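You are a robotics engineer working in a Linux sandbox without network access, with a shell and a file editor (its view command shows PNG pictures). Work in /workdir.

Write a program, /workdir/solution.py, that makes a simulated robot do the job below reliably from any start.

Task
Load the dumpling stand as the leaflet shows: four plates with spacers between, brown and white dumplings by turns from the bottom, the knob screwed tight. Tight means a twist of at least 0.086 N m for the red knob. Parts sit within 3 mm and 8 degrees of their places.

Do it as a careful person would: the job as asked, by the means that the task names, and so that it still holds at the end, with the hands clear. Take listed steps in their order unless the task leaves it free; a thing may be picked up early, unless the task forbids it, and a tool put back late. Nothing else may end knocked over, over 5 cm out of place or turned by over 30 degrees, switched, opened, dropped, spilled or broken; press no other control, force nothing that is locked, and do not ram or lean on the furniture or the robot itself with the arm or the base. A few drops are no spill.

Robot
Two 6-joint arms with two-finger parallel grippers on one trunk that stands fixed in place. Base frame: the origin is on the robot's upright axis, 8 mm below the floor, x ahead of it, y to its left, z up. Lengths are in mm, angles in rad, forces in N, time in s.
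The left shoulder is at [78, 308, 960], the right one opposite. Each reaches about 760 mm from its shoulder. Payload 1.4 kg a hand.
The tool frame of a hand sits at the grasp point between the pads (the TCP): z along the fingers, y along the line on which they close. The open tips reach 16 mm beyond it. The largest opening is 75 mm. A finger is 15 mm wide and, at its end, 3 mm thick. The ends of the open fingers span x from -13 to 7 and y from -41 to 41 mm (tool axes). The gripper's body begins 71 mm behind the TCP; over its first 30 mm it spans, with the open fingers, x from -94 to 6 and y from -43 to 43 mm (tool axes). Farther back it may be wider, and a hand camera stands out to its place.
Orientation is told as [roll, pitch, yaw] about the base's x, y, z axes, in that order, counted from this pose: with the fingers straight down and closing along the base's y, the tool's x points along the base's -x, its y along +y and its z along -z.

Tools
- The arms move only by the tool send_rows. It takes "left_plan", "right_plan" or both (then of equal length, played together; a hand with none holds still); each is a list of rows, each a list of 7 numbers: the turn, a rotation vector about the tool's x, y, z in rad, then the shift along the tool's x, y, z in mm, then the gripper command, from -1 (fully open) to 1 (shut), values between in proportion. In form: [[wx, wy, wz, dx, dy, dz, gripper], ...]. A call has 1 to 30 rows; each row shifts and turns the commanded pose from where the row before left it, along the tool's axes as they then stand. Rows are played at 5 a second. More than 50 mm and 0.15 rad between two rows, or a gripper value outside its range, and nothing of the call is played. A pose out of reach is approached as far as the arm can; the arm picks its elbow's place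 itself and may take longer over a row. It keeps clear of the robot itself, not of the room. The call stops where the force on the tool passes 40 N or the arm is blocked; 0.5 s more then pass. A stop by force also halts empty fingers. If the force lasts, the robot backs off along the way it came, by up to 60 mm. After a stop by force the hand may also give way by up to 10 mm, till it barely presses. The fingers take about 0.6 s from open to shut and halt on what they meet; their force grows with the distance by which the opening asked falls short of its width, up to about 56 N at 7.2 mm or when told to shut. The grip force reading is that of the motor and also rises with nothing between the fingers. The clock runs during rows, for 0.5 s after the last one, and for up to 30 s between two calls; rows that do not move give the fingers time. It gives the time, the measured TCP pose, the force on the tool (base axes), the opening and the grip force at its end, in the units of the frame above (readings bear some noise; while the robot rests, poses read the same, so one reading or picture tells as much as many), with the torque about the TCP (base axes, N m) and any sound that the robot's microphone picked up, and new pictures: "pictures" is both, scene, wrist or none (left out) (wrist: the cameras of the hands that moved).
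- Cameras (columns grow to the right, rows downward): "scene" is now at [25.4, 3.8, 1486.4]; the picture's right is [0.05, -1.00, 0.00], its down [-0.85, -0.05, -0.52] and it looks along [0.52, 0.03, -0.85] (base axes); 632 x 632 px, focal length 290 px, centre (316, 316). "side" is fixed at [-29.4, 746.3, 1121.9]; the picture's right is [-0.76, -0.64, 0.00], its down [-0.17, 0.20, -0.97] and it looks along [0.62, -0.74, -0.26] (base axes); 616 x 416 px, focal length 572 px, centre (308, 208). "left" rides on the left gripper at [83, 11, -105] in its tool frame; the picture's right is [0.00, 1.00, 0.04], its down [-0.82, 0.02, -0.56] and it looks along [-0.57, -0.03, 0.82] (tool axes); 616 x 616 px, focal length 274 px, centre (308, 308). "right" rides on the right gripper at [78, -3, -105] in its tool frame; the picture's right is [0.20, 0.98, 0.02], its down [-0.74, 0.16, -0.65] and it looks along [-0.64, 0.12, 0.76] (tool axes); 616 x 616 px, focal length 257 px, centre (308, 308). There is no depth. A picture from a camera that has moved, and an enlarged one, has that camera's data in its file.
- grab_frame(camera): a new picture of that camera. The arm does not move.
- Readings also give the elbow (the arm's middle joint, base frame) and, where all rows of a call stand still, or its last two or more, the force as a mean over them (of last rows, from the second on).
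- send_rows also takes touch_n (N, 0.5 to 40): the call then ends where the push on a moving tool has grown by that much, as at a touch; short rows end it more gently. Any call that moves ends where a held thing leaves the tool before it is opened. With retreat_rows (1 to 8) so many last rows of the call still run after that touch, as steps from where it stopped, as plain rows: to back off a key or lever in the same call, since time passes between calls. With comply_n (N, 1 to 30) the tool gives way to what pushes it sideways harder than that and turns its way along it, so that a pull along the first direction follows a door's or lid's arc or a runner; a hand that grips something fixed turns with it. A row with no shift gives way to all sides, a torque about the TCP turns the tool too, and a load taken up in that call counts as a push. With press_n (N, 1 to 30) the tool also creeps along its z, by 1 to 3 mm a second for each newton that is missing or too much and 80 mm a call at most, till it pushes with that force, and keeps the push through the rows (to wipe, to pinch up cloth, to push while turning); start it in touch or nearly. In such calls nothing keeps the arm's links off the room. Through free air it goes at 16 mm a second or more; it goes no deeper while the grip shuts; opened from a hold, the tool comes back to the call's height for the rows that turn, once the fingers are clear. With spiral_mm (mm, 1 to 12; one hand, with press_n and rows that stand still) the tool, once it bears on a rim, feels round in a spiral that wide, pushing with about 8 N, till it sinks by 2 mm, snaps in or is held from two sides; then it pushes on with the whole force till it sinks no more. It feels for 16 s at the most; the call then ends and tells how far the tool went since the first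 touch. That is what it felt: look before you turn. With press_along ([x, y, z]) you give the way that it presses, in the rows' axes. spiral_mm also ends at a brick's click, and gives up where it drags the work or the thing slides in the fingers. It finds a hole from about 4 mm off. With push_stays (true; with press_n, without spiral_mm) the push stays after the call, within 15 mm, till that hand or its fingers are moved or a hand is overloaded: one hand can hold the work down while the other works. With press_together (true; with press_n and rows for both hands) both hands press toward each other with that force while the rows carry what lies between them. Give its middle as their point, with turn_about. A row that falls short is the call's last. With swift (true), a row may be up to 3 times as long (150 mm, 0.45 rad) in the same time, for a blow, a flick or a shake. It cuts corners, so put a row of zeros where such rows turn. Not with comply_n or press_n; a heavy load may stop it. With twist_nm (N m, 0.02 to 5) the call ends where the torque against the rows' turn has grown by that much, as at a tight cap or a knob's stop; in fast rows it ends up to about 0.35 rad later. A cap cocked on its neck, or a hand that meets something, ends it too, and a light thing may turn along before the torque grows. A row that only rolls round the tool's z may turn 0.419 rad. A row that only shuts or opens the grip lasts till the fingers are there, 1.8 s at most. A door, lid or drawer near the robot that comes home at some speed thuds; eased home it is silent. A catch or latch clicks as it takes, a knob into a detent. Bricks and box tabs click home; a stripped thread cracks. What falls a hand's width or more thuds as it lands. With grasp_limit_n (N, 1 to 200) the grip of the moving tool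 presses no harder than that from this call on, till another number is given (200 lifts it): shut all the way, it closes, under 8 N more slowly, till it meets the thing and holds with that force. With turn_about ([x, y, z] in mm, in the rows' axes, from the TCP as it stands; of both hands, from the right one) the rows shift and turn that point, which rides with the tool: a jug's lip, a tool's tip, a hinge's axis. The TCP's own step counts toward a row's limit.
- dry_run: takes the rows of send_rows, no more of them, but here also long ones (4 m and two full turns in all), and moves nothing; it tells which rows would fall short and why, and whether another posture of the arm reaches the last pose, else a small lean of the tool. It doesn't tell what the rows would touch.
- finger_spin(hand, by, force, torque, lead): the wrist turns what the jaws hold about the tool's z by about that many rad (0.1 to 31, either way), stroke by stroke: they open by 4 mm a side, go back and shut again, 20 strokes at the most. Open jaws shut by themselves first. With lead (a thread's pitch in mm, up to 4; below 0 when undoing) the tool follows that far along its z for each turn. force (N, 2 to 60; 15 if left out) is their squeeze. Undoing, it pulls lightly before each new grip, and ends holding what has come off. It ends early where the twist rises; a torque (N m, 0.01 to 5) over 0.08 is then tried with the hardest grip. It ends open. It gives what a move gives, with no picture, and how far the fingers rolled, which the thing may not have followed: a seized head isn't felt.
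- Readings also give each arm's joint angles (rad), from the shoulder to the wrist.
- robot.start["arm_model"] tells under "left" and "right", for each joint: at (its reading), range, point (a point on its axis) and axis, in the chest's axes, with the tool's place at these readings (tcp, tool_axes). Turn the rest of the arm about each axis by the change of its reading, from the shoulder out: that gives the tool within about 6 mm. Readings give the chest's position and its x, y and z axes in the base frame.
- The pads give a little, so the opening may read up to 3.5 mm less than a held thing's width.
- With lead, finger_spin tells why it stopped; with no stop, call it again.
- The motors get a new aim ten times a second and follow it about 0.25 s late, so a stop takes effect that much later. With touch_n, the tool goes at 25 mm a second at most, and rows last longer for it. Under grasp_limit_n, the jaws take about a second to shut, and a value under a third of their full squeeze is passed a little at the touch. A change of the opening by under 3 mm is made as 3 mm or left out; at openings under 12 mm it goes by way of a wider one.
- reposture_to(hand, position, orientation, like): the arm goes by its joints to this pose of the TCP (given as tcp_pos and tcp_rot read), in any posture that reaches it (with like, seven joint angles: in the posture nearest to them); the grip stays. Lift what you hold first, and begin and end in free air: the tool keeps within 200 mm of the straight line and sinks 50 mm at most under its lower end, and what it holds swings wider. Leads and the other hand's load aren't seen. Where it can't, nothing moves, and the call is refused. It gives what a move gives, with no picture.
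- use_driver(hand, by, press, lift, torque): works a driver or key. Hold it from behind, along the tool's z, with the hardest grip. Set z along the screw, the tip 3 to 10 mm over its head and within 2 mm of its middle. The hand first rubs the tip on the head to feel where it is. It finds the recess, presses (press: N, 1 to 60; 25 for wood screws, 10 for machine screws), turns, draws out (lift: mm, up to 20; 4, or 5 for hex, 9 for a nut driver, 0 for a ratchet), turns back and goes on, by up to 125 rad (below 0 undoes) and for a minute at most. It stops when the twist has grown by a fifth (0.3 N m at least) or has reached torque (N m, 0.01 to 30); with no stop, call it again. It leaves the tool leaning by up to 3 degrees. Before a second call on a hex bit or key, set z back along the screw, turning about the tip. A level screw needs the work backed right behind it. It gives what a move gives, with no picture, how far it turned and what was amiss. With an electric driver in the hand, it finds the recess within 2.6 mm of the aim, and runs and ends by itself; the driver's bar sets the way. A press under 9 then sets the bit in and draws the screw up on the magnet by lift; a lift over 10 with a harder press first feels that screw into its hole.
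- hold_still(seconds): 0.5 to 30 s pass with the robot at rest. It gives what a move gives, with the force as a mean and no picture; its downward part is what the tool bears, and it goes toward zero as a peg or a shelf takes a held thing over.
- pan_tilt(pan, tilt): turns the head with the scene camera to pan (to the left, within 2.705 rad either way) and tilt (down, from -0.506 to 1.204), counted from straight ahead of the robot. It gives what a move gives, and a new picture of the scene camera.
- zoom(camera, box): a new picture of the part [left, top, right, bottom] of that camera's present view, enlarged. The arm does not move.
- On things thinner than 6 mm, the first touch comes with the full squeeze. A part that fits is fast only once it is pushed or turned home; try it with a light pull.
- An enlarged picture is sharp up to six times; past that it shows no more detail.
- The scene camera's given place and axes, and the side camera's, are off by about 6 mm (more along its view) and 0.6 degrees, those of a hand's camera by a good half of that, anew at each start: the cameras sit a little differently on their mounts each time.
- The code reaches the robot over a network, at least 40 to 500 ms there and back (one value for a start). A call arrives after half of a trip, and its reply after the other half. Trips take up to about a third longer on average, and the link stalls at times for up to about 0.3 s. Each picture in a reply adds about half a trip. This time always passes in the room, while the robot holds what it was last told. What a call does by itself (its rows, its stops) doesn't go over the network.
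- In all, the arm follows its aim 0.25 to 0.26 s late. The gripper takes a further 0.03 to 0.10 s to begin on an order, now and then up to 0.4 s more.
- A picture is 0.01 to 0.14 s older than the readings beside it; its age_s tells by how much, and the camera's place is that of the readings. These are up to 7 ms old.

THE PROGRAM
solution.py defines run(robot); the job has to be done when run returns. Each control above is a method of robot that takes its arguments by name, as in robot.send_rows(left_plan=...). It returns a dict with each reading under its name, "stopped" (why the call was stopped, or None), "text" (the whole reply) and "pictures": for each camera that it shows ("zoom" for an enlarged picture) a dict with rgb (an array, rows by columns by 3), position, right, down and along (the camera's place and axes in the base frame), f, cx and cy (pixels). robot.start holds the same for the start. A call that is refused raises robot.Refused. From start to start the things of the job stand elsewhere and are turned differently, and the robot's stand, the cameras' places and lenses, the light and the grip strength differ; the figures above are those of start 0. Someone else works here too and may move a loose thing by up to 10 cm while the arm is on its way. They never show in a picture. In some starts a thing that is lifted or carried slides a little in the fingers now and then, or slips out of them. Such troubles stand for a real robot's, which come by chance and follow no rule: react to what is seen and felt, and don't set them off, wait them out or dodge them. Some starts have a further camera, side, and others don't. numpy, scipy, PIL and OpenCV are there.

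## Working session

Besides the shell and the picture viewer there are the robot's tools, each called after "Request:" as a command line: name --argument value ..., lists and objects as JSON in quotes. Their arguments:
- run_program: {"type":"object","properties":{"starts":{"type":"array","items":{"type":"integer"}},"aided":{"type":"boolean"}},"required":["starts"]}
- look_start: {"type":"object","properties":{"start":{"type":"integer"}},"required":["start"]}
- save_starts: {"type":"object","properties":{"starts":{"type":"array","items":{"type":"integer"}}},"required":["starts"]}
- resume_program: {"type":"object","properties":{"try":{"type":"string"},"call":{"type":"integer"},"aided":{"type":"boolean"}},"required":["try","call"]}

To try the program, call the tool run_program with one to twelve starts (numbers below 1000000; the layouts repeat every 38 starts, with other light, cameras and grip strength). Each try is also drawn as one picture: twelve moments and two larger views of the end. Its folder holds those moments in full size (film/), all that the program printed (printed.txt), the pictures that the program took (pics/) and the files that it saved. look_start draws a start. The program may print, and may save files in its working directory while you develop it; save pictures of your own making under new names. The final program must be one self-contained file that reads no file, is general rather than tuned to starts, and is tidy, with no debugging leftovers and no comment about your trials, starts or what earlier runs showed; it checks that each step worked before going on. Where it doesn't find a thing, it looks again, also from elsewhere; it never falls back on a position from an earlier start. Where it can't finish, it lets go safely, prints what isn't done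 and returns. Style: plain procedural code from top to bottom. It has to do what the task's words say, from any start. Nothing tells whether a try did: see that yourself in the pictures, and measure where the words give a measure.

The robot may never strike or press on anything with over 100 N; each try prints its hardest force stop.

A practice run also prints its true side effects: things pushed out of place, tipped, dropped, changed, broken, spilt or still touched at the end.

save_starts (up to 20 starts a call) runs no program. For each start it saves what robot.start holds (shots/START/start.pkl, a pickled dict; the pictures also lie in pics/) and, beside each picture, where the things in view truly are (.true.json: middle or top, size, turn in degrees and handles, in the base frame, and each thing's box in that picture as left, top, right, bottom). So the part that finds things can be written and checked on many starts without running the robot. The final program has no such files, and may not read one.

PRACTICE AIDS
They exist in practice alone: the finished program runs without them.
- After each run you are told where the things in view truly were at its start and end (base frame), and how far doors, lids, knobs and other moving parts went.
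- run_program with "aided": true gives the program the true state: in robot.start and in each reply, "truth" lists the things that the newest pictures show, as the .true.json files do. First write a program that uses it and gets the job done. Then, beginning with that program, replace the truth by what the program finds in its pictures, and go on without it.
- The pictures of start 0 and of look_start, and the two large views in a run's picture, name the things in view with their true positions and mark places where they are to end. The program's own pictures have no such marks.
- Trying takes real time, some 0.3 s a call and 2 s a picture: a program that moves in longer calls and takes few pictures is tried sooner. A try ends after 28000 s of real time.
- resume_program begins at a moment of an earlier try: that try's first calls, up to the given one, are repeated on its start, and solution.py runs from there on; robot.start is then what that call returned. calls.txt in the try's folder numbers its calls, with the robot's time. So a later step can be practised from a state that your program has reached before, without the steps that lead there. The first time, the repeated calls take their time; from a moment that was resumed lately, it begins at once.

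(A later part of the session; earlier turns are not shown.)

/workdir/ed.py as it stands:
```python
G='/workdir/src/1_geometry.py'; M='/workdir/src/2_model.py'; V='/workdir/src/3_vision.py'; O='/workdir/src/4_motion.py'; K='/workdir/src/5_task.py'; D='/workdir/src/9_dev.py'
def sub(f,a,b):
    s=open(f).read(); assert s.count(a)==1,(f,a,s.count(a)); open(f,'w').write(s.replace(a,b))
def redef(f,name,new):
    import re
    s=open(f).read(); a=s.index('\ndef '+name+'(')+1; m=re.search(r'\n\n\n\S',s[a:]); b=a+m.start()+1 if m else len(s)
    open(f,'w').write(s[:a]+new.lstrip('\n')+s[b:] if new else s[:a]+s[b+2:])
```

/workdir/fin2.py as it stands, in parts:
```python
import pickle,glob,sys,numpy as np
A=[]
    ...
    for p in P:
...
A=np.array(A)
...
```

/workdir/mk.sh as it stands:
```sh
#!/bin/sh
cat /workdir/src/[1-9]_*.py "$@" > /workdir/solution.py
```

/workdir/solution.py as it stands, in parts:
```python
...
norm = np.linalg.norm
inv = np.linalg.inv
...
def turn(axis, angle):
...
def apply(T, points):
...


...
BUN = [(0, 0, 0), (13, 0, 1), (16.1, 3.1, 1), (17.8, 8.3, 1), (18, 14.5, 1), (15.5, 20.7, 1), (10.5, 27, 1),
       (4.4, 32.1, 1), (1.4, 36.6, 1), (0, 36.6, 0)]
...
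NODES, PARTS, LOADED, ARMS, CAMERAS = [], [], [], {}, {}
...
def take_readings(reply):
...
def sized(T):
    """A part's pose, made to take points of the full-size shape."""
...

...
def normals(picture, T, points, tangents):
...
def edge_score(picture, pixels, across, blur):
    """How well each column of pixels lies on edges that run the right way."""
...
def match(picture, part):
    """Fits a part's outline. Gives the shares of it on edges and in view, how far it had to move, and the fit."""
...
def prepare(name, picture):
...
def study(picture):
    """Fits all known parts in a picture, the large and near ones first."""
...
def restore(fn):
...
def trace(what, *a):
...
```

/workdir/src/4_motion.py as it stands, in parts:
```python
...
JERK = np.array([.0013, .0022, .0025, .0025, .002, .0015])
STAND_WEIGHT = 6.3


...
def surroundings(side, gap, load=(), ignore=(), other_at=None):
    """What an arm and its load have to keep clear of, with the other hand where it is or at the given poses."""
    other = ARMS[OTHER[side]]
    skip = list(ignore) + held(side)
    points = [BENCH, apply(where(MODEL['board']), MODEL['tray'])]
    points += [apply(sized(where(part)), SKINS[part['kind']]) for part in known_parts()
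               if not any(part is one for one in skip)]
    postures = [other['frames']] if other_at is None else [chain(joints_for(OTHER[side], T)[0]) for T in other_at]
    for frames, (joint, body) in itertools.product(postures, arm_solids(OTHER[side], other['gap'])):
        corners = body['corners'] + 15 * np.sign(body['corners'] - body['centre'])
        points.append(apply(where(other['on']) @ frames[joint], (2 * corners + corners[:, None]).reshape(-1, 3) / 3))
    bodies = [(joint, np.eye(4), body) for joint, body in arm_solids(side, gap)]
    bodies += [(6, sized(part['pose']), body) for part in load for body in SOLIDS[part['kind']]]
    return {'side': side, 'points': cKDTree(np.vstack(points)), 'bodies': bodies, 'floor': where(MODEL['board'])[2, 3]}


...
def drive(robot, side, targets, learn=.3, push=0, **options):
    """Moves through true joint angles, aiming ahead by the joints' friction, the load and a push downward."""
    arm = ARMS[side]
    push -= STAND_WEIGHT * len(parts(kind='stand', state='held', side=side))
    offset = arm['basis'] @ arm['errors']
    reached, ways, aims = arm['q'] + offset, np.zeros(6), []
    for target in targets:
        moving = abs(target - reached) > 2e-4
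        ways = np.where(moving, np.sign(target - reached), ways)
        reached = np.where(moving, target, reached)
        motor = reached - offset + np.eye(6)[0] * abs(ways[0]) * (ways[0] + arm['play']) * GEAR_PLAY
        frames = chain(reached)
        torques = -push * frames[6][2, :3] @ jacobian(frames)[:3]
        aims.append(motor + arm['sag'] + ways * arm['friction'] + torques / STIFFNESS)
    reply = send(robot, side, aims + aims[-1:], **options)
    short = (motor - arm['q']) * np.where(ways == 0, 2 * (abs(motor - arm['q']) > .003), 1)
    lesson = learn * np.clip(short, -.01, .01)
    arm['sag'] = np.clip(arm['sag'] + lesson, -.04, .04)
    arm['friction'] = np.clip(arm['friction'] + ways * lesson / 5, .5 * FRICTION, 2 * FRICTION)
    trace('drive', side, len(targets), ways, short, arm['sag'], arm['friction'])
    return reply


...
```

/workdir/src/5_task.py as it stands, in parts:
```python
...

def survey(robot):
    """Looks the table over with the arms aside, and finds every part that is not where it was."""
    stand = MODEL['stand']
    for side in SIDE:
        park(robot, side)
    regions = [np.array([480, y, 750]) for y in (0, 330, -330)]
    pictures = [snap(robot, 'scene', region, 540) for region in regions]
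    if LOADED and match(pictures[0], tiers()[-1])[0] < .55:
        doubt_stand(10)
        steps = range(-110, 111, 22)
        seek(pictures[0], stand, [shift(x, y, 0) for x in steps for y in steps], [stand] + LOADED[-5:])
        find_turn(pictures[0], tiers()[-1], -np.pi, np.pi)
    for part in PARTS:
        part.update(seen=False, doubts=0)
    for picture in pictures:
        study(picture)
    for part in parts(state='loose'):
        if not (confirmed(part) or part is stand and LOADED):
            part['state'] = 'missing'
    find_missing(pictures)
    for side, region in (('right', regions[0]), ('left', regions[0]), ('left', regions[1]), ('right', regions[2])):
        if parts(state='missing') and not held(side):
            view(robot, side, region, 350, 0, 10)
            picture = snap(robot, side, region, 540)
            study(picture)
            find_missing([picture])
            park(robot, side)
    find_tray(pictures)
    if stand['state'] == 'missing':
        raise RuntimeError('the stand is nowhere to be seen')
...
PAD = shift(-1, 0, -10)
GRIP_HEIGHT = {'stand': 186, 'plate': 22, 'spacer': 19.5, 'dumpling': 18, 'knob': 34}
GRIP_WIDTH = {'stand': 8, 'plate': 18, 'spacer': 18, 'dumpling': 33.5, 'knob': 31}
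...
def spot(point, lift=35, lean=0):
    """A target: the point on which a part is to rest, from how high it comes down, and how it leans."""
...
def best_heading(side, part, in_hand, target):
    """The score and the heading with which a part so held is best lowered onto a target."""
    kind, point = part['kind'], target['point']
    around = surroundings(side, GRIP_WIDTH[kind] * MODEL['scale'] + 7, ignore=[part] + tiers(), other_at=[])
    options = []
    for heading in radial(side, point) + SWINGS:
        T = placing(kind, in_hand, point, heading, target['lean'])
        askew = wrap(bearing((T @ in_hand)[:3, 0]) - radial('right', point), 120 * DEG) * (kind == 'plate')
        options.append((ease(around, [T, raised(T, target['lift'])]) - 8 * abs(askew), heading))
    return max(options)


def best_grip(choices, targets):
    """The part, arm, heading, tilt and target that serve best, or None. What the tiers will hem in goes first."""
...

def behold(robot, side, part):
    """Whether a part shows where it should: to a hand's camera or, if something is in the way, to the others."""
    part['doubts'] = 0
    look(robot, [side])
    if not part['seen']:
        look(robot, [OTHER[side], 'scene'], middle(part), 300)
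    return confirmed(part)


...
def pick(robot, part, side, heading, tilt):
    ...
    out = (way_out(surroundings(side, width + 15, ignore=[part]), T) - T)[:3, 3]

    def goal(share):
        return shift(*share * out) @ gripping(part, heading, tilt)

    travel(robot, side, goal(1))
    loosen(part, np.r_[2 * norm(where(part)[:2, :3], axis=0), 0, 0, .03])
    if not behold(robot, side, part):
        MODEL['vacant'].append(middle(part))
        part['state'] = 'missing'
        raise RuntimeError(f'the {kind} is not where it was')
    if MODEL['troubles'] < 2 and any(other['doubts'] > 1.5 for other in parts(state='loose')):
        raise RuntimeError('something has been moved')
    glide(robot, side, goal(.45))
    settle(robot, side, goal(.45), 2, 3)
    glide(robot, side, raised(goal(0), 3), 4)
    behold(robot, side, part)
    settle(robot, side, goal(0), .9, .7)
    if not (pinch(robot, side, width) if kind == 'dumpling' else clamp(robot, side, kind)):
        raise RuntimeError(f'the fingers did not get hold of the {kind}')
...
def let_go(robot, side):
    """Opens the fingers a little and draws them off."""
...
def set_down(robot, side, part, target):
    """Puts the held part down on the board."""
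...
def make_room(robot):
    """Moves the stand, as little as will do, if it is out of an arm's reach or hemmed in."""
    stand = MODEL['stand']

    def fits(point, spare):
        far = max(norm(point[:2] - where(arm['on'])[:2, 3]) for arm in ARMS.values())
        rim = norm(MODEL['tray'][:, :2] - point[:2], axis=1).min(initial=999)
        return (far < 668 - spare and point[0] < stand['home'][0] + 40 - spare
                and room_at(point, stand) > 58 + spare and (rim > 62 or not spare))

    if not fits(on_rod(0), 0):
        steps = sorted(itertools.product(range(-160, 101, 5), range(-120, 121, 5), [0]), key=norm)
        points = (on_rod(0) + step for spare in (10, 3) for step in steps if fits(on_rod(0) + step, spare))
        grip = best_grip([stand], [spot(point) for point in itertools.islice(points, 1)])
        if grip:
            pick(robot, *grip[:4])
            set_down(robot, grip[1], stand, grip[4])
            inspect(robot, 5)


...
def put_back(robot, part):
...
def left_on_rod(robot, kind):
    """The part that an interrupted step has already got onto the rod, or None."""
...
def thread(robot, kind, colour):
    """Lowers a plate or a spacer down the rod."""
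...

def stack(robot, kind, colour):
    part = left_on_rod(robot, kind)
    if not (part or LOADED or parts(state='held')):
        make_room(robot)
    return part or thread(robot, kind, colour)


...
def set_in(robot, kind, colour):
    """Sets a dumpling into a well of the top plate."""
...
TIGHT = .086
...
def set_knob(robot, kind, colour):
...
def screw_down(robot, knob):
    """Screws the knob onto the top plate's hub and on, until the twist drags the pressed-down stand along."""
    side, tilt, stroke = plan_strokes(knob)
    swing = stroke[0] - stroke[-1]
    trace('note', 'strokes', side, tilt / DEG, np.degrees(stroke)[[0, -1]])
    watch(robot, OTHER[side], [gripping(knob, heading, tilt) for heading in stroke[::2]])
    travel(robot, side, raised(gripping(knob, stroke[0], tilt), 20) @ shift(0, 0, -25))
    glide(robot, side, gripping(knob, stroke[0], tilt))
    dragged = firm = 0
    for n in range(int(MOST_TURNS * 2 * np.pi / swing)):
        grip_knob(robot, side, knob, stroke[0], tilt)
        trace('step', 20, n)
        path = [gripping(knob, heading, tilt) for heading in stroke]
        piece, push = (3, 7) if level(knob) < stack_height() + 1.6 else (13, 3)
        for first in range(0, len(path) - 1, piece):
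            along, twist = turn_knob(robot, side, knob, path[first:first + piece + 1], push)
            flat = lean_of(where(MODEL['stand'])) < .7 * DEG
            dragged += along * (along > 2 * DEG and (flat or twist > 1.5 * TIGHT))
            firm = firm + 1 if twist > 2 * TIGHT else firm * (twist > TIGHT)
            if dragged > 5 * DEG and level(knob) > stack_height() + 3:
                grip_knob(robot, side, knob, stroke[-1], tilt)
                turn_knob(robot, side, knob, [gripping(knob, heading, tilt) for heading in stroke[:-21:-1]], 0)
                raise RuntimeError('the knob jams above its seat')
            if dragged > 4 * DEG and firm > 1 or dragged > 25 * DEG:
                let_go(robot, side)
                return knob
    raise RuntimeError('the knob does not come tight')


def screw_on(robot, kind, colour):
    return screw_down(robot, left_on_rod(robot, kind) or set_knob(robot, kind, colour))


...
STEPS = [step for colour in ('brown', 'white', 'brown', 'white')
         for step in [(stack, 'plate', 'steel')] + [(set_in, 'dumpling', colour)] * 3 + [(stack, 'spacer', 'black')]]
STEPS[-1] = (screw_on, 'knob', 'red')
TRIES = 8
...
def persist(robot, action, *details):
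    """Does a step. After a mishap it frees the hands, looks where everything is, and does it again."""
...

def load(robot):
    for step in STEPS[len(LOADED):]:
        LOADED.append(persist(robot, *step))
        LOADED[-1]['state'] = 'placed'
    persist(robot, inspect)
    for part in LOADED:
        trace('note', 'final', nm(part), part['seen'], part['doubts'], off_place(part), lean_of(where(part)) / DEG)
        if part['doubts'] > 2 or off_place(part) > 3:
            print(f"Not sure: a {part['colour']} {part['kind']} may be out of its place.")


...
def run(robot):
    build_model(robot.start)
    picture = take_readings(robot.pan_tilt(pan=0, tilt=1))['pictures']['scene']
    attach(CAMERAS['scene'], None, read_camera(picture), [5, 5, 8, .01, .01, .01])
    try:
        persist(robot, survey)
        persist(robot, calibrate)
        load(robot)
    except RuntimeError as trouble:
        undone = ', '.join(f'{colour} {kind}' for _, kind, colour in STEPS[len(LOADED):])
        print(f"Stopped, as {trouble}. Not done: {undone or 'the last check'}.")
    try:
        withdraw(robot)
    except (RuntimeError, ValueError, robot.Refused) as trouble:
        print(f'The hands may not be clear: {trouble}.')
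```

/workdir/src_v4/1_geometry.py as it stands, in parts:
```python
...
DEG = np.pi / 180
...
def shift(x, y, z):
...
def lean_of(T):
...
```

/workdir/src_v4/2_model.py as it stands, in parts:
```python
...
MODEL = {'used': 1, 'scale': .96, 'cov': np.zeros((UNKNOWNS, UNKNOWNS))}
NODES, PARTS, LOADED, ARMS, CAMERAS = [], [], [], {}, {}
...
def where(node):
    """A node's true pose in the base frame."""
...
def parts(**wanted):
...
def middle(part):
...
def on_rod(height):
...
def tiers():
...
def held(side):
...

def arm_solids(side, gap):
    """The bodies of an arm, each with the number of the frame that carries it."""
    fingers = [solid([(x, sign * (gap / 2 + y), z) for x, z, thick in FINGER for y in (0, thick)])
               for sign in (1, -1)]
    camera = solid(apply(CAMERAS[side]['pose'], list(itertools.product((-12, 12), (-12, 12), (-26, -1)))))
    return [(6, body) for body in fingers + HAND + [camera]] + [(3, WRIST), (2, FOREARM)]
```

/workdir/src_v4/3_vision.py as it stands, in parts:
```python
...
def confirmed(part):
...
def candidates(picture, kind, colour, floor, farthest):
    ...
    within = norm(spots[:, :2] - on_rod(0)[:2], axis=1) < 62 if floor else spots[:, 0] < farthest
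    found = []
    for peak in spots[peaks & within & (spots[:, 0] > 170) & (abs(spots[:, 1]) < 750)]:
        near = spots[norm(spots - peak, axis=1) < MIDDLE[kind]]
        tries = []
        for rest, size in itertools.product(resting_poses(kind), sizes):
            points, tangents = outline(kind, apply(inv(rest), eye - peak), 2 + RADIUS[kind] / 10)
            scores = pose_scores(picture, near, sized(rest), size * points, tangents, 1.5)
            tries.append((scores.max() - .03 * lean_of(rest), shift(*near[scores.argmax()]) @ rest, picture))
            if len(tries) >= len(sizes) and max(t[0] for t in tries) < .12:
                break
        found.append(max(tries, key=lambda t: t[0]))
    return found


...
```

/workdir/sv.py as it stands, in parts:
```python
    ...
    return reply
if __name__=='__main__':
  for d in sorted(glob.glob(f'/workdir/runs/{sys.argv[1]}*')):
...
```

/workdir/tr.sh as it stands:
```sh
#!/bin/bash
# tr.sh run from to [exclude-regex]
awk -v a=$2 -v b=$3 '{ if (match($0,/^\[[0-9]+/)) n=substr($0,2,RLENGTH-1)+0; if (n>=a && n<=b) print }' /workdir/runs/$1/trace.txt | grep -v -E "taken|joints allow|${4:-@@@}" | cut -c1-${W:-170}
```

```bash
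cd /workdir && cp -r src src_v5 && cat > /tmp/e.py <<'EOF'
from ed import *
sub(V,".03 * lean_of(rest)",".02 * lean_of(rest) ** 3")
sub(V,"""            tries.append((scores.max() - .02 * lean_of(rest) ** 3, shift(*near[scores.argmax()]) @ rest, picture))
""","""            tries.append((scores.max() - .02 * lean_of(rest) ** 3, shift(*near[scores.argmax()]) @ rest, picture))
""")
sub(K,"""        MODEL['vacant'].append(middle(part))
        part['state'] = 'missing'
        raise RuntimeError(f'the {kind} is not where it was')
""","""        forget(part)
        raise RuntimeError(f'the {kind} is not where it was')
""")
sub(K,'''def behold(robot, side, part):
    """Whether a part shows where it should: to a hand's camera or, if something is in the way, to the others."""
''','''def forget(part):
    """Has a part looked for anew. At its old place only a hand's camera will be believed."""
    MODEL['vacant'].append(middle(part))
    part['state'] = 'missing'


def behold(robot, side, part):
    """Whether a part shows where it should: to a hand's camera or, if something is in the way, to the others."""
    part = tiers()[-1] if part is MODEL['stand'] and LOADED else part
''')
sub(K,"""            survey(robot)
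            return
    raise RuntimeError(f"no {choices""","""            survey(robot)
            return
    for part in choices:
        forget(part)
    raise RuntimeError(f"no {choices""")
sub(K,"""    for part in parts(state='loose'):
        if not (confirmed(part) or part is stand and LOADED):
            part['state'] = 'missing'
""","""    for part in parts(state='loose'):
        if not confirmed(part):
            part['state'] = 'missing'
    if LOADED:
        stand['state'] = 'loose'
""")
sub(K,"""    around = surroundings(side, GRIP_WIDTH[kind] * MODEL['scale'] + 7, ignore=[part] + tiers(), other_at=[])
""","""    ignore = [part] + (LOADED if kind == 'stand' else tiers())
    around = surroundings(side, GRIP_WIDTH[kind] * MODEL['scale'] + 7, ignore=ignore, other_at=[])
""")
sub(O,"""    skip = list(ignore) + held(side)
""","""    skip = list(ignore) + held(side) + LOADED * carries_stand(side)
""")
sub(O,"""    push -= STAND_WEIGHT * len(parts(kind='stand', state='held', side=side))
""","""    push -= (STAND_WEIGHT + PART_WEIGHT * len(LOADED)) * carries_stand(side)
""")
sub(O,"STAND_WEIGHT = 6.3\n","STAND_WEIGHT, PART_WEIGHT = 6.3, .3\n")
sub(M,"""def arm_solids(side, gap):""","""def carries_stand(side):
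    return any(part is MODEL['stand'] for part in held(side))


def arm_solids(side, gap):""")
sub(K,"'stand': 186,","'stand': 188.5,")
sub(K,"""    if not fits(on_rod(0), 0):
        steps = sorted(""","""    leeway = max(0, 22 - 5 * MODEL['troubles']) if LOADED or parts(state='held') else 0
    if not (fits(on_rod(0), -leeway) or any(map(on_stand, parts(state='loose')))):
        for part in parts(state='held'):
            put_back(robot, part)
            survey(robot)
        steps = sorted(""")
sub(K,"(rim > 62 or not spare))","(rim > 62 or spare <= 0))")
redef(K,'stack','''
def stack(robot, kind, colour):
    return left_on_rod(robot, kind) or thread(robot, kind, colour)
''')
sub(K,"""def load(robot):
    for step in STEPS[len(LOADED):]:
        LOADED.append(persist(robot, *step))
        LOADED[-1]['state'] = 'placed'
""","""def add_part(robot, kind, colour):
    make_room(robot)
    if kind == 'dumpling':
        part = set_in(robot, kind, colour)
    elif kind == 'knob':
        part = left_on_rod(robot, kind) or set_knob(robot, kind, colour)
        screw_down(robot, part)
    else:
        part = left_on_rod(robot, kind) or thread(robot, kind, colour)
    part['state'] = 'placed'
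    LOADED.append(part)


def load(robot):
    for step in STEPS[len(LOADED):]:
        persist(robot, add_part, *step)
""")
redef(K,'stack','')
redef(K,'screw_on','')
sub(K,"""         for step in [(stack, 'plate', 'steel')] + [(set_in, 'dumpling', colour)] * 3 + [(stack, 'spacer', 'black')]]
STEPS[-1] = (screw_on, 'knob', 'red')""","""         for step in [('plate', 'steel')] + [('dumpling', colour)] * 3 + [('spacer', 'black')]]
STEPS[-1] = ('knob', 'red')""")
sub(K,"for _, kind, colour in STEPS","for kind, colour in STEPS")
sub(K,"""            if dragged > 4 * DEG and firm > 1 or dragged > 25 * DEG:
                let_go(robot, side)
                return knob
""","""            if firm > 1 and (min(along, dragged) > 3 * DEG or twist > 4.5 * TIGHT) or dragged > 25 * DEG:
                let_go(robot, side)
                return
""")
EOF
PYTHONPATH=. python3 /tmp/e.py; grep -h 'knob turned' runs/03[4-7]*/trace.txt runs/044*/trace.txt | awk '{gsub(/[\]\[,]/,""); if($10>179.2) print $16}' | sort -n | awk '{a[NR]=$1} END{print NR, a[1], a[int(NR/2)], a[int(NR*.99)], a[NR-2],a[NR-1], a[NR]}'; grep "TRUTH stand" runs/037_start7/trace.txt | awk '{print $1,$6,$7,$10}' | sed -n '1p;8,22p' | tr '\n' ' '; grep STEP runs/044_start47/trace.txt | awk '{print $1,$4}' | head -24 | tr '\n' ' '
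```

```text
652 -0.04 0.03 0.08 0.1 0.1 0.1
[956 (592.0, -19.0, -97.0) [1 0 [6 0 [26 0 [68 1 [74 1 [139 2 [211 3 [269 4 [303 5 [340 6 [404 7 [468 8 [523 9 [559 10 [597 11 [654 12 [721 13 [774 14 [817 15 [849 16 [908 17 [977 18 [1018 19 [1061 20 
```

```bash
cd /workdir && cat > /tmp/x.py <<'EOF'
RESUME='/workdir/runs/044_start47/c0977.pkl'
del STEPS[19:]
_load=load
def load(robot):
    MODEL['stand']['home'][0]-=100
    _load(robot)
EOF
./mk.sh /tmp/x.py
```

```text
(no output)
```

Request:
resume_program --try "044_start47" --call 977 --aided true

```text
start 47: the program ran to its end; ended at 1548 s after 87 calls; force stops 0; side effects: none; picture: runs/045_start47/film.png
truly, at the start (base frame, mm): stand foot middle [538.0, -33.0, 841.0], turned -112.0 degrees; steamer plate middle [598.0, 114.0, 758.0], turned 76.0 degrees; brown dumpling middle [415.0, -216.0, 768.0], turned 82.0 degrees; brown dumpling middle [492.0, -206.0, 768.0], turned -39.0 degrees; brown dumpling middle [554.0, -221.0, 768.0], turned -141.0 degrees; black spacer middle [438.0, 16.0, 757.0], turned -146.0 degrees; steamer plate middle [598.0, 263.0, 758.0], turned -156.0 degrees; white dumpling middle [398.0, -326.0, 768.0], turned -59.0 degrees; white dumpling middle [466.0, -347.0, 768.0], turned -143.0 degrees; white dumpling middle [516.0, -356.0, 768.0], turned -175.0 degrees; black spacer middle [430.0, -52.0, 757.0], turned -152.0 degrees; steamer plate middle [435.0, 128.0, 758.0], turned 119.0 degrees; brown dumpling middle [399.0, -278.0, 768.0], turned 125.0 degrees; brown dumpling middle [475.0, -275.0, 768.0], turned -137.0 degrees; brown dumpling middle [546.0, -283.0, 768.0], turned -9.0 degrees; black spacer middle [427.0, -97.0, 757.0], turned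 -59.0 degrees
truly, at the end (base frame, mm): stand foot middle [458.0, -15.0, 841.0], turned -102.0 degrees; steamer plate middle [458.0, -15.0, 864.0], turned 6.0 degrees; brown dumpling middle [422.0, -2.0, 784.0], turned 91.0 degrees; brown dumpling middle [486.0, 9.0, 784.0], turned -150.0 degrees; brown dumpling middle [463.0, -54.0, 784.0], turned -84.0 degrees; black spacer middle [459.0, -15.0, 797.0], turned -131.0 degrees; steamer plate middle [459.0, -16.0, 909.0], turned 10.0 degrees; white dumpling middle [465.0, -53.0, 918.0], turned -3.0 degrees; white dumpling middle [423.0, -2.0, 829.0], turned -115.0 degrees; white dumpling middle [488.0, 10.0, 918.0], turned 89.0 degrees; black spacer middle [459.0, -15.0, 842.0], turned -121.0 degrees; steamer plate middle [458.0, -16.0, 775.0], turned 8.0 degrees; brown dumpling middle [462.0, -54.0, 874.0], turned -134.0 degrees; brown dumpling middle [422.0, -1.0, 874.0], turned -86.0 degrees; brown dumpling middle [487.0, 7.0, 874.0], turned -141.0 degrees; black spacer middle [458.0, -15.0, 887.0], turned -72.0 degrees
Not sure: a brown dumpling may be out of its place.
```

```bash
cd /workdir && W=200 ./tr.sh 045_start47 977 1004 "TRUTH (br|bl|wh|steamer)" | head -50; grep 'NOTE final' runs/045_start47/trace.txt | awk '{printf "%s:%s ",$5,$8}'; python3 fin2.py 045 | head -1
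```

```text
[977 1428s] STEP 18 dumpling white []
[977 1428s] PLAN 168.67 st4 [534. -31. 755.] right [30. 70.] [464.  -6. 749.] 0.00
[978 1432s]   drive right 11 [ 1  1  1 -1 -1  1] [-2.   2.3  2.8 -5.2  1.3  3.1] F [0.2, -0.6, 1.1] gap 22.30
[979 1432s] look right behold<pick s=0.964 9 
[980 1434s]   drive right 5 [-1  1 -1 -1 -1  1] [-0.8  2.8 -1.2 -2.3  4.6 -5.3] F [-2.1, -0.7, -1.2] gap 22.30
[980 1434s]  settle pick<make_room right 0 [-0.26  1.54 -0.35]
[981 1436s]   drive right 6 [ 1  1 -1 -1  1 -1] [ 1.9  1.5 -0.1 -2.6 -5.4 -0.8] F [-2.4, -1.8, 0.1] gap 22.30
[982 1436s] look right behold<pick s=0.964 10 pl2:0.32/14(0.2 -0.3 -2.1|0.2 -0.0) pl0:0.53/0
[983 1436s] look left behold<pick s=0.964 11 
[984 1436s] look scene behold<pick s=0.964 6 
[985 1438s]   drive right 1 [ 0  1  0 -1 -1  0] [ 0.  -0.5  0.   5.9 -0.2  0. ] F [-0.5, -0.8, 0.5] gap 22.30
[986 1439s]   drive right 1 [0 0 0 1 0 1] [ 0.   0.  -0.   2.2 -0.   2.7] F [-0.5, -0.5, -0.6] gap 22.30
[986 1439s]  settle pick<make_room right 2 [-0.32 -0.09 -0.52]
[988 1442s] NOTE gap 6.60 7.71 52.10
[989 1444s] TRUTH stand foot (524.0, -39.0, 847.0, 3, -109.0)
[989 1444s]   drive right 5 [-1 -1 -1  1  1  0] [  2.1  -5.1 -10.1 -50.6  -4.3  -6.7] F [-0.4, 0.8, -13.0] gap 6.70
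[990 1444s] look right pick<make_room s=0.964 10 pl2:0.32/15(5.5 -15.2 -1.1|6.4 0.2) pl1:0.48/2 pl0:0.30/3
[991 1446s] TRUTH stand foot (457.0, -13.0, 861.0, 2, -102.0)
[991 1446s]   drive right 7 [ 1 -1  1 -1  1 -1] [  0.4  -1.6   9.3 -63.7  -4.8   2.7] F [2.0, 1.1, -12.3] gap 6.70
[992 1446s] look right set_down<make_room s=0.964 10 pl2:0.30/11(-0.8 -12.6 -1.3|5.4 -0.6) pl1:0.55/6 pl0:0.45/4
[993 1449s] TRUTH stand foot (460.0, -14.0, 841.0, 1, -103.0)
[993 1449s]   drive right 5 [-1  1  1 -1 -1  1] [ -2.9   9.7   6.2 -48.9   6.2  -4.2] F [-0.5, -0.4, -9.2] gap 6.70
[994 1450s] TRUTH stand foot (460.0, -13.0, 841.0, 2, -103.0)
[994 1450s]   drive right 1 [ 0  1  0 -1  1 -1] [ -0.   23.5   0.  -44.2   2.5  -2. ] F [-2.7, -2.0, -6.8] gap 6.70
[995 1451s] TRUTH stand foot (462.0, -12.0, 842.0, 3, -103.0)
[995 1451s]   drive right 1 [ 0  1  0 -1  0  0] [  0.   11.9   0.  -15.7   0.   -0. ] F [-3.2, -1.3, -7.1] gap 6.70
[996 1452s]   drive right 1 [ 0  0  1 -1  0  0] [ -0.    0.   14.9 -19.5   0.    0. ] F [-0.2, 0.2, -8.3] gap 6.70
[997 1453s]   drive right 1 [ 0  1  0 -1  0  0] [-0.   7.2  0.  -6.2  0.   0. ] F [-2.1, -1.0, -8.3] gap 6.70
[998 1454s]   drive right 1 [0 0 0 1 0 0] [ 0.   0.  -0.  10.1 -0.   0. ] F [-1.6, -0.7, -9.4] gap 6.70
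[999 1455s]   drive right 1 [0 0 0 1 0 0] [-0.   0.   0.   9.2  0.  -0. ] F [-1.1, -0.6, -8.1] gap 6.70
[1000 1456s]   drive right 1 [0 0 0 1 0 0] [ 0.  -0.   0.  10.3 -0.   0. ] F [-1.6, -1.1, -9.5] gap 6.70
[1001 1457s]   drive right 1 [ 0  0  0  1  0 -1] [-0.   0.  -0.  10.1  0.  -0.8] F [0.2, -0.7, -7.6] gap 6.70
[1002 1458s]   drive right 1 [0 0 0 1 0 0] [ 0.   0.   0.   8.6 -0.  -0. ] F [-2.2, -1.0, -9.2] gap 6.70
[1003 1459s]   drive right 1 [0 1 0 0 0 0] [-0.   3.8 -0.   0.   0.   0. ] F [-2.9, -1.1, -8.5] gap 6.70
[1003 1459s]  settle set_down<make_room right 9 [-0.19 -0.14 -2.11]
[1004 1461s]   drive right 5 [0 1 0 0 0 0] [-0.   7.6  0.   0.  -0.   0. ] F [-2.2, -1.6, -7.3] gap 6.70
pl3:0.82 br8:1.76 br7:0.81 br6:0.91 sp19:0.59 pl0:0.54 wh12:1.79 wh13:0.60 wh11:0.89 sp20:0.59 pl1:0.43 br5:3.27 br10:1.87 br9:0.24 sp18:0.29 pl2:0.31 wh14:0.82 wh16:1.76 wh15:0.53 045_start47 8:(-0.2 0.5)(-1.3 2.5)(-0.5 -0.3) 6:(0.4 -0.1)(-0.2 1.9)(-2.4 0.8) 10:(-1.4 -0.5)(0.1 1.3)
```

```bash
cd /workdir && sed -i 's/STAND_WEIGHT, PART_WEIGHT = 6.3, .3/STAND_WEIGHT, PART_WEIGHT = 6.3, .45/' src/4_motion.py && cat > /tmp/x.py <<'EOF'
RESUME='/workdir/runs/044_start47/c0977.pkl'
del STEPS[19:]
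_load=load
def load(robot):
    part=parts(kind='dumpling',state='loose')[0]
    z=where(MODEL['board'])[2,3]
    grip=best_grip([part],[spot(np.array([x,y,z+3]),lean=l) for x,y in ((400,-110),(360,-120)) for l in (90,-90,75,-75,60,-60)])
    pick(robot,*grip[:4]); set_down(robot,grip[1],part,grip[4])
    part['state']='missing'
    survey(robot)
    _load(robot)
EOF
./mk.sh /tmp/x.py
```

```text
(no output)
```

Request:
resume_program --try "044_start47" --call 977 --aided true

```text
start 47: the program ran to its end; ended at 1590 s after 104 calls; force stops 0; side effects: none; picture: runs/046_start47/film.png
truly, at the start (base frame, mm): stand foot middle [538.0, -33.0, 841.0], turned -112.0 degrees; steamer plate middle [598.0, 114.0, 758.0], turned 76.0 degrees; brown dumpling middle [415.0, -216.0, 768.0], turned 82.0 degrees; brown dumpling middle [492.0, -206.0, 768.0], turned -39.0 degrees; brown dumpling middle [554.0, -221.0, 768.0], turned -141.0 degrees; black spacer middle [438.0, 16.0, 757.0], turned -146.0 degrees; steamer plate middle [598.0, 263.0, 758.0], turned -156.0 degrees; white dumpling middle [398.0, -326.0, 768.0], turned -59.0 degrees; white dumpling middle [466.0, -347.0, 768.0], turned -143.0 degrees; white dumpling middle [516.0, -356.0, 768.0], turned -175.0 degrees; black spacer middle [430.0, -52.0, 757.0], turned -152.0 degrees; steamer plate middle [435.0, 128.0, 758.0], turned 119.0 degrees; brown dumpling middle [399.0, -278.0, 768.0], turned 125.0 degrees; brown dumpling middle [475.0, -275.0, 768.0], turned -137.0 degrees; brown dumpling middle [546.0, -283.0, 768.0], turned -9.0 degrees; black spacer middle [427.0, -97.0, 757.0], turned -59.0 degrees
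truly, at the end (base frame, mm): stand foot middle [538.0, -33.0, 841.0], turned -112.0 degrees; steamer plate middle [537.0, -33.0, 864.0], turned -4.0 degrees; brown dumpling middle [504.0, -13.0, 784.0], turned 81.0 degrees; brown dumpling middle [570.0, -14.0, 784.0], turned -160.0 degrees; brown dumpling middle [535.0, -71.0, 784.0], turned -94.0 degrees; steamer plate middle [537.0, -32.0, 909.0], turned 0.0 degrees; white dumpling middle [538.0, -76.0, 917.0], turned -169.0 degrees; white dumpling middle [505.0, -13.0, 829.0], turned -125.0 degrees; white dumpling middle [571.0, -11.0, 918.0], turned 82.0 degrees; steamer plate middle [537.0, -33.0, 775.0], turned -2.0 degrees; brown dumpling middle [535.0, -71.0, 874.0], turned -143.0 degrees; brown dumpling middle [505.0, -11.0, 874.0], turned -95.0 degrees; brown dumpling middle [572.0, -13.0, 874.0], turned -151.0 degrees; steamer plate middle [537.0, -33.0, 820.0], turned -121.0 degrees; white dumpling middle [538.0, -71.0, 829.0], turned -108.0 degrees; white dumpling middle [571.0, -12.0, 829.0], turned 44.0 degrees
```

```bash
cd /workdir && W=180 ./tr.sh 046_start47 977 1100 "TRUTH (br|bl|steamer)|drive|look|squeeze|final" | head -60
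```

```text
[977 1428s] PLAN 26.94 wh15 [ 395. -325.  765.] right [16. 50.] [ 360. -120.  752.] 1.05
[980 1436s]  settle pick right 0 [-1.41 -0.22 -1.02]
[983 1439s]  settle pick right 1 [-0.19  0.48 -0.5 ]
[988 1446s] TRUTH white dumpling (397.0, -325.0, 768.0, 1, -58.0)
[994 1452s] TRUTH white dumpling (397.0, -326.0, 768.0, 0, -58.0)
[998 1457s] TRUTH white dumpling (398.0, -326.0, 768.0, 0, -57.0)
[1014 1477s] TRUTH white dumpling (398.0, -326.0, 799.0, 0, -57.0)
[1021 1488s] TRUTH white dumpling (367.0, -123.0, 806.0, 60, -121.0)
[1023 1491s] TRUTH white dumpling (368.0, -124.0, 779.0, 60, -121.0)
[1024 1492s] TRUTH white dumpling (366.0, -124.0, 774.0, 60, -122.0)
[1024 1492s]  settle set_down right 1 [ 0.5  -0.19 -0.07]
[1025 1494s] TRUTH white dumpling (364.0, -124.0, 770.0, 60, -122.0)
[1026 1495s] TRUTH white dumpling (364.0, -124.0, 771.0, 60, -122.0)
[1027 1496s] TRUTH white dumpling (374.0, -128.0, 763.0, 90, -125.0)
[1028 1499s] TRUTH white dumpling (375.0, -126.0, 763.0, 90, -125.0)
[1033 1510s] FOUND wh15 0.61 [ 368. -122.  766.] lean 0.23 0.86
[1033 1510s] STEP 18 dumpling white []
[1037 1526s] PLAN 28.00 wh15 [ 368. -122.  766.] right [90. 40.] [534. -70. 902.] 0.00
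[1040 1532s]  settle pick<fetch right 0 [-1.19 -1.   -1.5 ]
[1044 1537s]  settle pick<fetch right 2 [-0.2   0.62 -0.17]
[1055 1551s] TRUTH white dumpling (376.0, -127.0, 793.0, 90, -125.0)
[1061 1557s] NOTE hold 15.00 [45.89  0.  ] tilt 38.01
[1062 1562s] TRUTH white dumpling (537.0, -74.0, 945.0, 90, -169.0)
[1065 1565s] TRUTH white dumpling (540.0, -77.0, 920.0, 91, -169.0)
[1068 1567s] TRUTH white dumpling (539.0, -77.0, 916.0, 91, -169.0)
[1068 1567s] TRUTH white dumpling (570.0, -12.0, 918.0, 1, 83.0)
[1069 1568s] TRUTH white dumpling (539.0, -77.0, 915.0, 93, -169.0)
[1069 1568s] TRUTH white dumpling (571.0, -12.0, 920.0, 3, 82.0)
[1069 1568s]  settle set_in<add_part right 2 [-0.34 -0.47 -0.69]
[1071 1570s] TRUTH white dumpling (538.0, -76.0, 917.0, 90, -169.0)
[1071 1570s] TRUTH white dumpling (571.0, -11.0, 918.0, 0, 82.0)
[1075 1576s] NOTE placed True 0.67 6.50 0.46
[1075 1576s] STEP 19 []
[1081 1590s] END 19 cpu 7.15
```

```bash
cd /workdir && W=150 ./tr.sh 046_start47 1028 1076 "TRUTH|drive|squeeze|settle"| grep look; ls runs/046_start47/pics | head -40 | tr '\n' ' '; python3 - <<'EOF'
import cv2,glob,numpy as np
fs=sorted(glob.glob('/workdir/runs/046_start47/o*.jpg')); print([f[-8:-4] for f in fs])
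ims=[cv2.resize(cv2.imread(f'/workdir/runs/046_start47/o{n}.jpg'),(520,520)) for n in (1031,1039,1042,1063,1074,1075)]
cv2.imwrite('/tmp/m.png',np.vstack([np.hstack(ims[:3]),np.hstack(ims[3:])]))
EOF
```

```text
[1033 1510s] look scene survey s=0.963 8 pl0:0.52/1
[1033 1510s] look scene survey s=0.963 0 
[1033 1510s] look scene survey s=0.963 2 
[1039 1530s] look right behold<pick s=0.963 15 pl2:0.41/0
[1042 1534s] look right behold<pick s=0.963 12 pl2:0.26/0
[1061 1557s] look right pick<fetch s=0.963 16 pl2:0.26/2 wh15*:0.70/0(-0.5 -0.2 -0.2|0.6 0.0)
[1063 1562s] look right sight<set_in s=0.963 6 wh15*:0.78/0(-0.3 0.0 0.0|0.7 0.0)
[1064 1562s] look left sight<set_in s=0.963 7 wh15*:0.53/0(0.1 0.3 0.1|0.1 -0.0)
[1066 1565s] look right sight<set_in s=0.963 7 wh15*:0.62/0(0.1 0.2 0.5|0.6 0.1)
[1067 1565s] look left sight<set_in s=0.963 7 wh15*:0.69/1(0.0 0.9 -0.2|0.5 -0.0)
[1074 1576s] look left inspect<set_in s=0.963 11 
[1075 1576s] look right inspect<set_in s=0.963 11 
[1076 1576s] look left inspect s=0.963 11 
1038_zoom.json 1038_zoom.png 1040_right.json 1040_right.png 1043_right.json 1043_right.png 1081_right.json 1081_right.png 1083_right.json 1083_right.png 1093_zoom.json 1093_zoom.png 1094_zoom.json 1094_zoom.png 1095_zoom.json 1095_zoom.png 1101_right.json 1101_right.png 1104_right.json 1104_right.png 1123_right.json 1123_right.png 1125_zoom.json 1125_zoom.png 1126_zoom.json 1126_zoom.png 1128_zoom.json 1128_zoom.png 1129_zoom.json 1129_zoom.png 1136_zoom.json 1136_zoom.png 1137_zoom.json 1137_zoom.png 1138_zoom.json 1138_zoom.png 1139_zoom.json 1139_zoom.png ['0979', '0982', '1020', '1022', '1031', '1032', '1033', '1039', '1042', '1061', '1063', '1064', '1066', '1067', '1074', '1075', '1076', '1077']
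```

View /tmp/m.png

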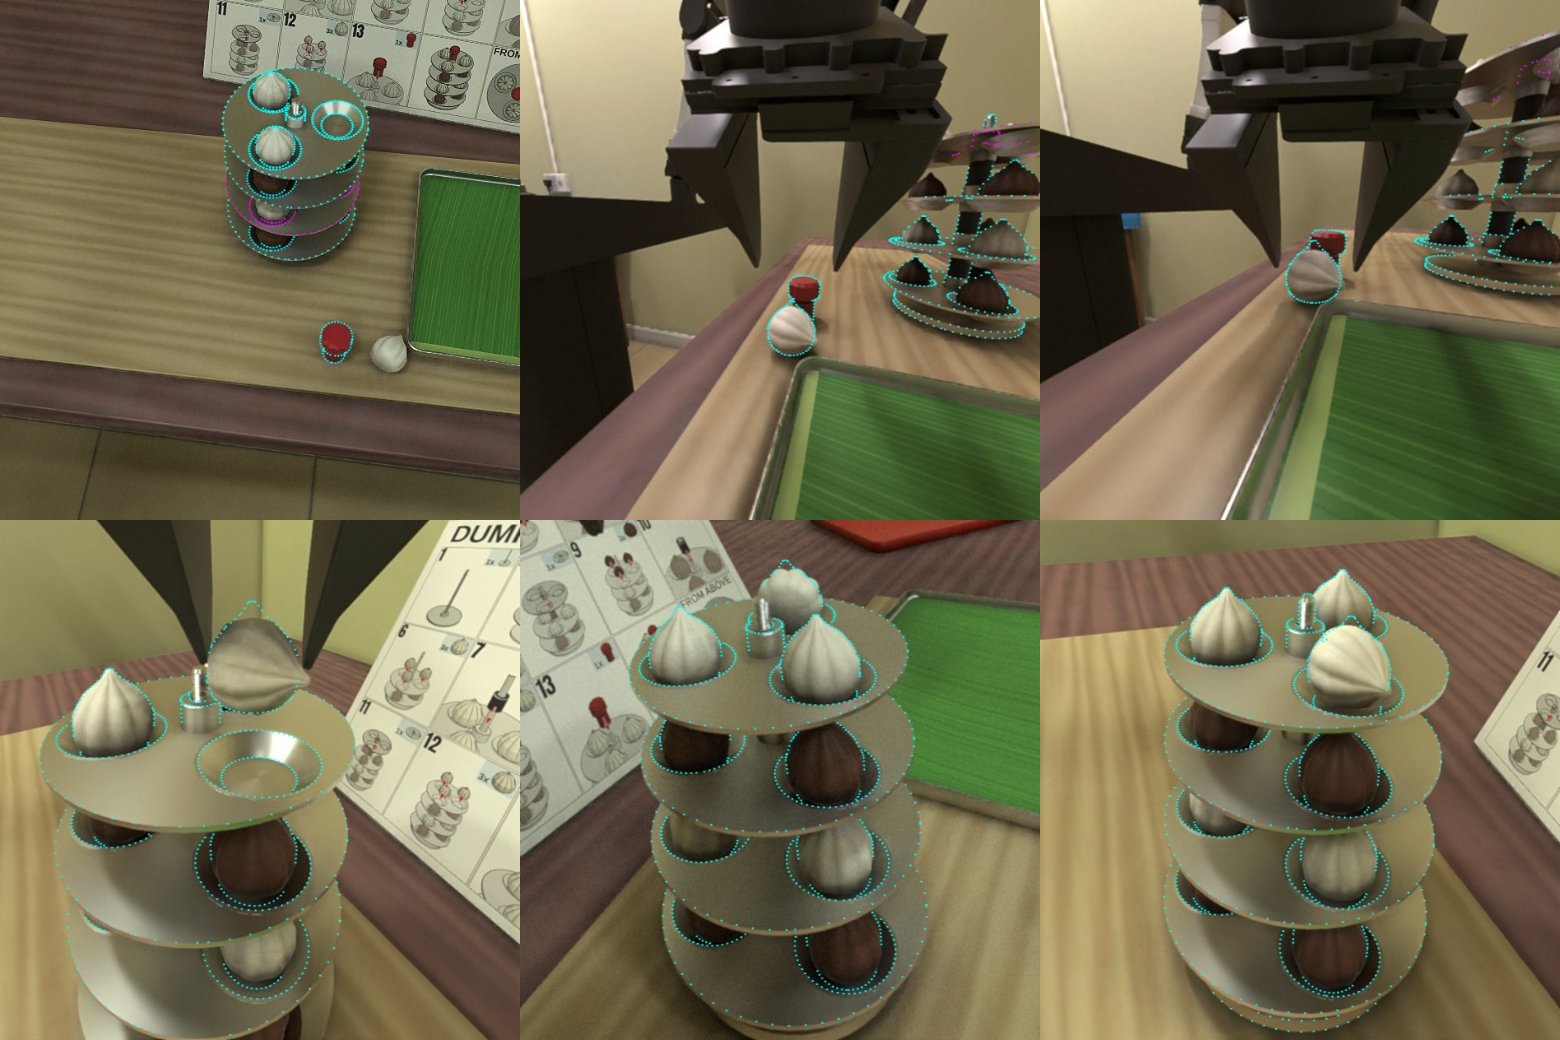

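```bash
cd /workdir && ./mk.sh && cp solution.py /tmp/sol.py && cat > replay.py <<'EOF'
import pickle,glob,sys,re,os,cv2,numpy as np
sys.path.insert(0,'/tmp')
import sol as S
S.trace=lambda *a:None
def frames(d,want,base=None,first=0):
    """yields (call, label, picture) with the model as it stood, for looks whose trace line matches want"""
    log=pickle.load(open(d+'/log.pkl','rb'))
    files=sorted(glob.glob(d+'/pics/*.png'),key=lambda f:int(os.path.basename(f).split('_')[0]))
    calls=[i+first for i,(n,k,r) in enumerate(log) if i and r.get('pictures')]
    fn=dict(zip(calls[::-1],files[::-1]))
    looks={int(m[1]):m[2] for l in open(d+'/trace.txt') for m in [re.match(r'\[(\d+) \d+s\] look (\w+ \S+)',l)] if m}
    cs=sorted(int(f[-8:-4]) for f in glob.glob(d+'/c*.pkl'))
    for a,b in zip(cs,cs[1:]+[9999]):
        ns=[n for n in looks if a<n<=b and re.search(want,looks[n]) and 'inspect' not in looks[n]]+[n for n in looks if a-2<n<=a and re.search(want,looks[n]) and 'inspect' in looks[n]]
        for n in ns:
            S.restore(f'{d}/c{a:04d}.pkl')
            for i in range(a+1,n):
                if 'left_tcp_pos' in log[i-first][2]: S.take_readings(log[i-first][2])
            name,kw,r=log[n-first]; p=dict(list(r['pictures'].values())[0],rgb=cv2.imread(fn[n])[...,::-1].copy())
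            pic=S.prepare(kw['camera'],p); S.study(pic)
            yield n,looks[n],pic
EOF
cat > /tmp/a.py <<'EOF'
from replay import *
from sol import *
def pleat_score(picture, T, blockers_):
    eye = apply(inv(sized(T)), where(picture['camera'])[:3, 3])
    a = np.linspace(0, 2*np.pi, 36, endpoint=False)
    out = np.c_[np.cos(a), np.sin(a), 0*a]; up=np.array([0,0,1.])
    P=[];Tn=[];N=[]
    for (r0,z0,_),(r1,z1,_) in zip(BUN[3:7],BUN[4:8]):
        for t in (.25,.75):
            P.append((r0+t*(r1-r0))*out+(z0+t*(z1-z0))*up); Tn.append((r1-r0)*out+(z1-z0)*up); N.append(((z1-z0)*out-(r1-r0)*up)/np.hypot(z1-z0,r1-r0))
    P,Tn,N=map(np.vstack,(P,Tn,N))
    f=N@(eye-[0,0,14])/norm(eye-[0,0,14])>.45
    if f.sum()<5: return 0
    px,ac=normals(picture, sized(inv(where(picture['camera']))@T), P[f],Tn[f])
    return edge_score(picture,px[:,None],ac,1.5)[0]*f.sum()/(f.sum()+30)
def axes(picture,part):
    o=[]
    for tip,a in [(0,0)]+[(t,a) for t in (90,125) for a in range(0,360,15)]:
        T=shift(*middle(part))@turn(2,a*DEG)@turn(1,tip*DEG)@shift(0,0,-14*MODEL['scale'])
        o.append((pleat_score(picture,T,None),tip,a))
    return o[0][0],max(o[1:])
if __name__=='__main__':
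  for n,l,pic in frames('runs/046_start47','behold|inspect<set',first=977):
    if n>1030: print(n,l,np.round(axes(pic,PARTS[15])[0],2),np.round(axes(pic,PARTS[15])[1],2))
  R=[]
  for d in sorted(glob.glob('runs/044*'))[::2]:
    seen=set(); o=[]
    for n,l,pic in frames(d,'right behold<pick|inspect<set_in'):
        if 'behold' in l:
            part=min(parts(state='loose'),key=lambda p:norm(middle(p)-where(ARMS['right'])[:3,3]))
        else: part=LOADED[-1]
        if part['kind']!='dumpling': continue
        u,b=axes(pic,part); R.append((l,part['colour'],u,b[0],match(pic,part)[1],d[-2:],n))
  pickle.dump(R,open('/tmp/R.pkl','wb'))
  for key in sorted({r[:2] for r in R}):
    A=np.array([r[2:5] for r in R if r[:2]==key]); print(key,len(A),'up',np.percentile(A[:,0],[0,10,50]).round(2),'diff',np.percentile(A[:,0]-A[:,1],[0,5,20,50]).round(2))
EOF
PYTHONPATH=. python3 /tmp/a.py
```

```text
Traceback (most recent call last):
  File "/tmp/a.py", line 1, in <module>
    from replay import *
  File "/workdir/replay.py", line 1, in <module>
    import pickle,glob,sys,re,os,cv2,numpy as np
ModuleNotFoundError: No module named 'cv2'
```

```bash
cd /workdir && time PYTHONPATH=.:$PYTHONPATH python3 /tmp/a.py
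```

```text
1039 right behold<pick -0.17 [  0.34  90.   330.  ]
1042 right behold<pick -0.17 [  0.29  90.   330.  ]
1074 left inspect<set_in -0.05 [  0.09 125.   210.  ]
1075 right inspect<set_in -0.14 [  0.29  90.   285.  ]
('left inspect<set_in', 'brown') 36 up [0.06 0.07 0.09] diff [-0.01  0.02  0.02  0.03]
('left inspect<set_in', 'white') 35 up [0.09 0.09 0.12] diff [-0.05 -0.02 -0.01  0.01]
('right behold<pick', 'brown') 73 up [0.   0.06 0.09] diff [-0.09 -0.03  0.    0.02]
('right behold<pick', 'white') 71 up [0.   0.04 0.08] diff [-0.16 -0.12 -0.07 -0.03]
('right inspect<set_in', 'brown') 36 up [0.06 0.07 0.08] diff [0.01 0.02 0.02 0.03]
('right inspect<set_in', 'white') 35 up [0.08 0.09 0.12] diff [-0.07 -0.05 -0.04 -0.02]
real	0m43.629s
user	0m42.986s
sys	0m0.484s
```

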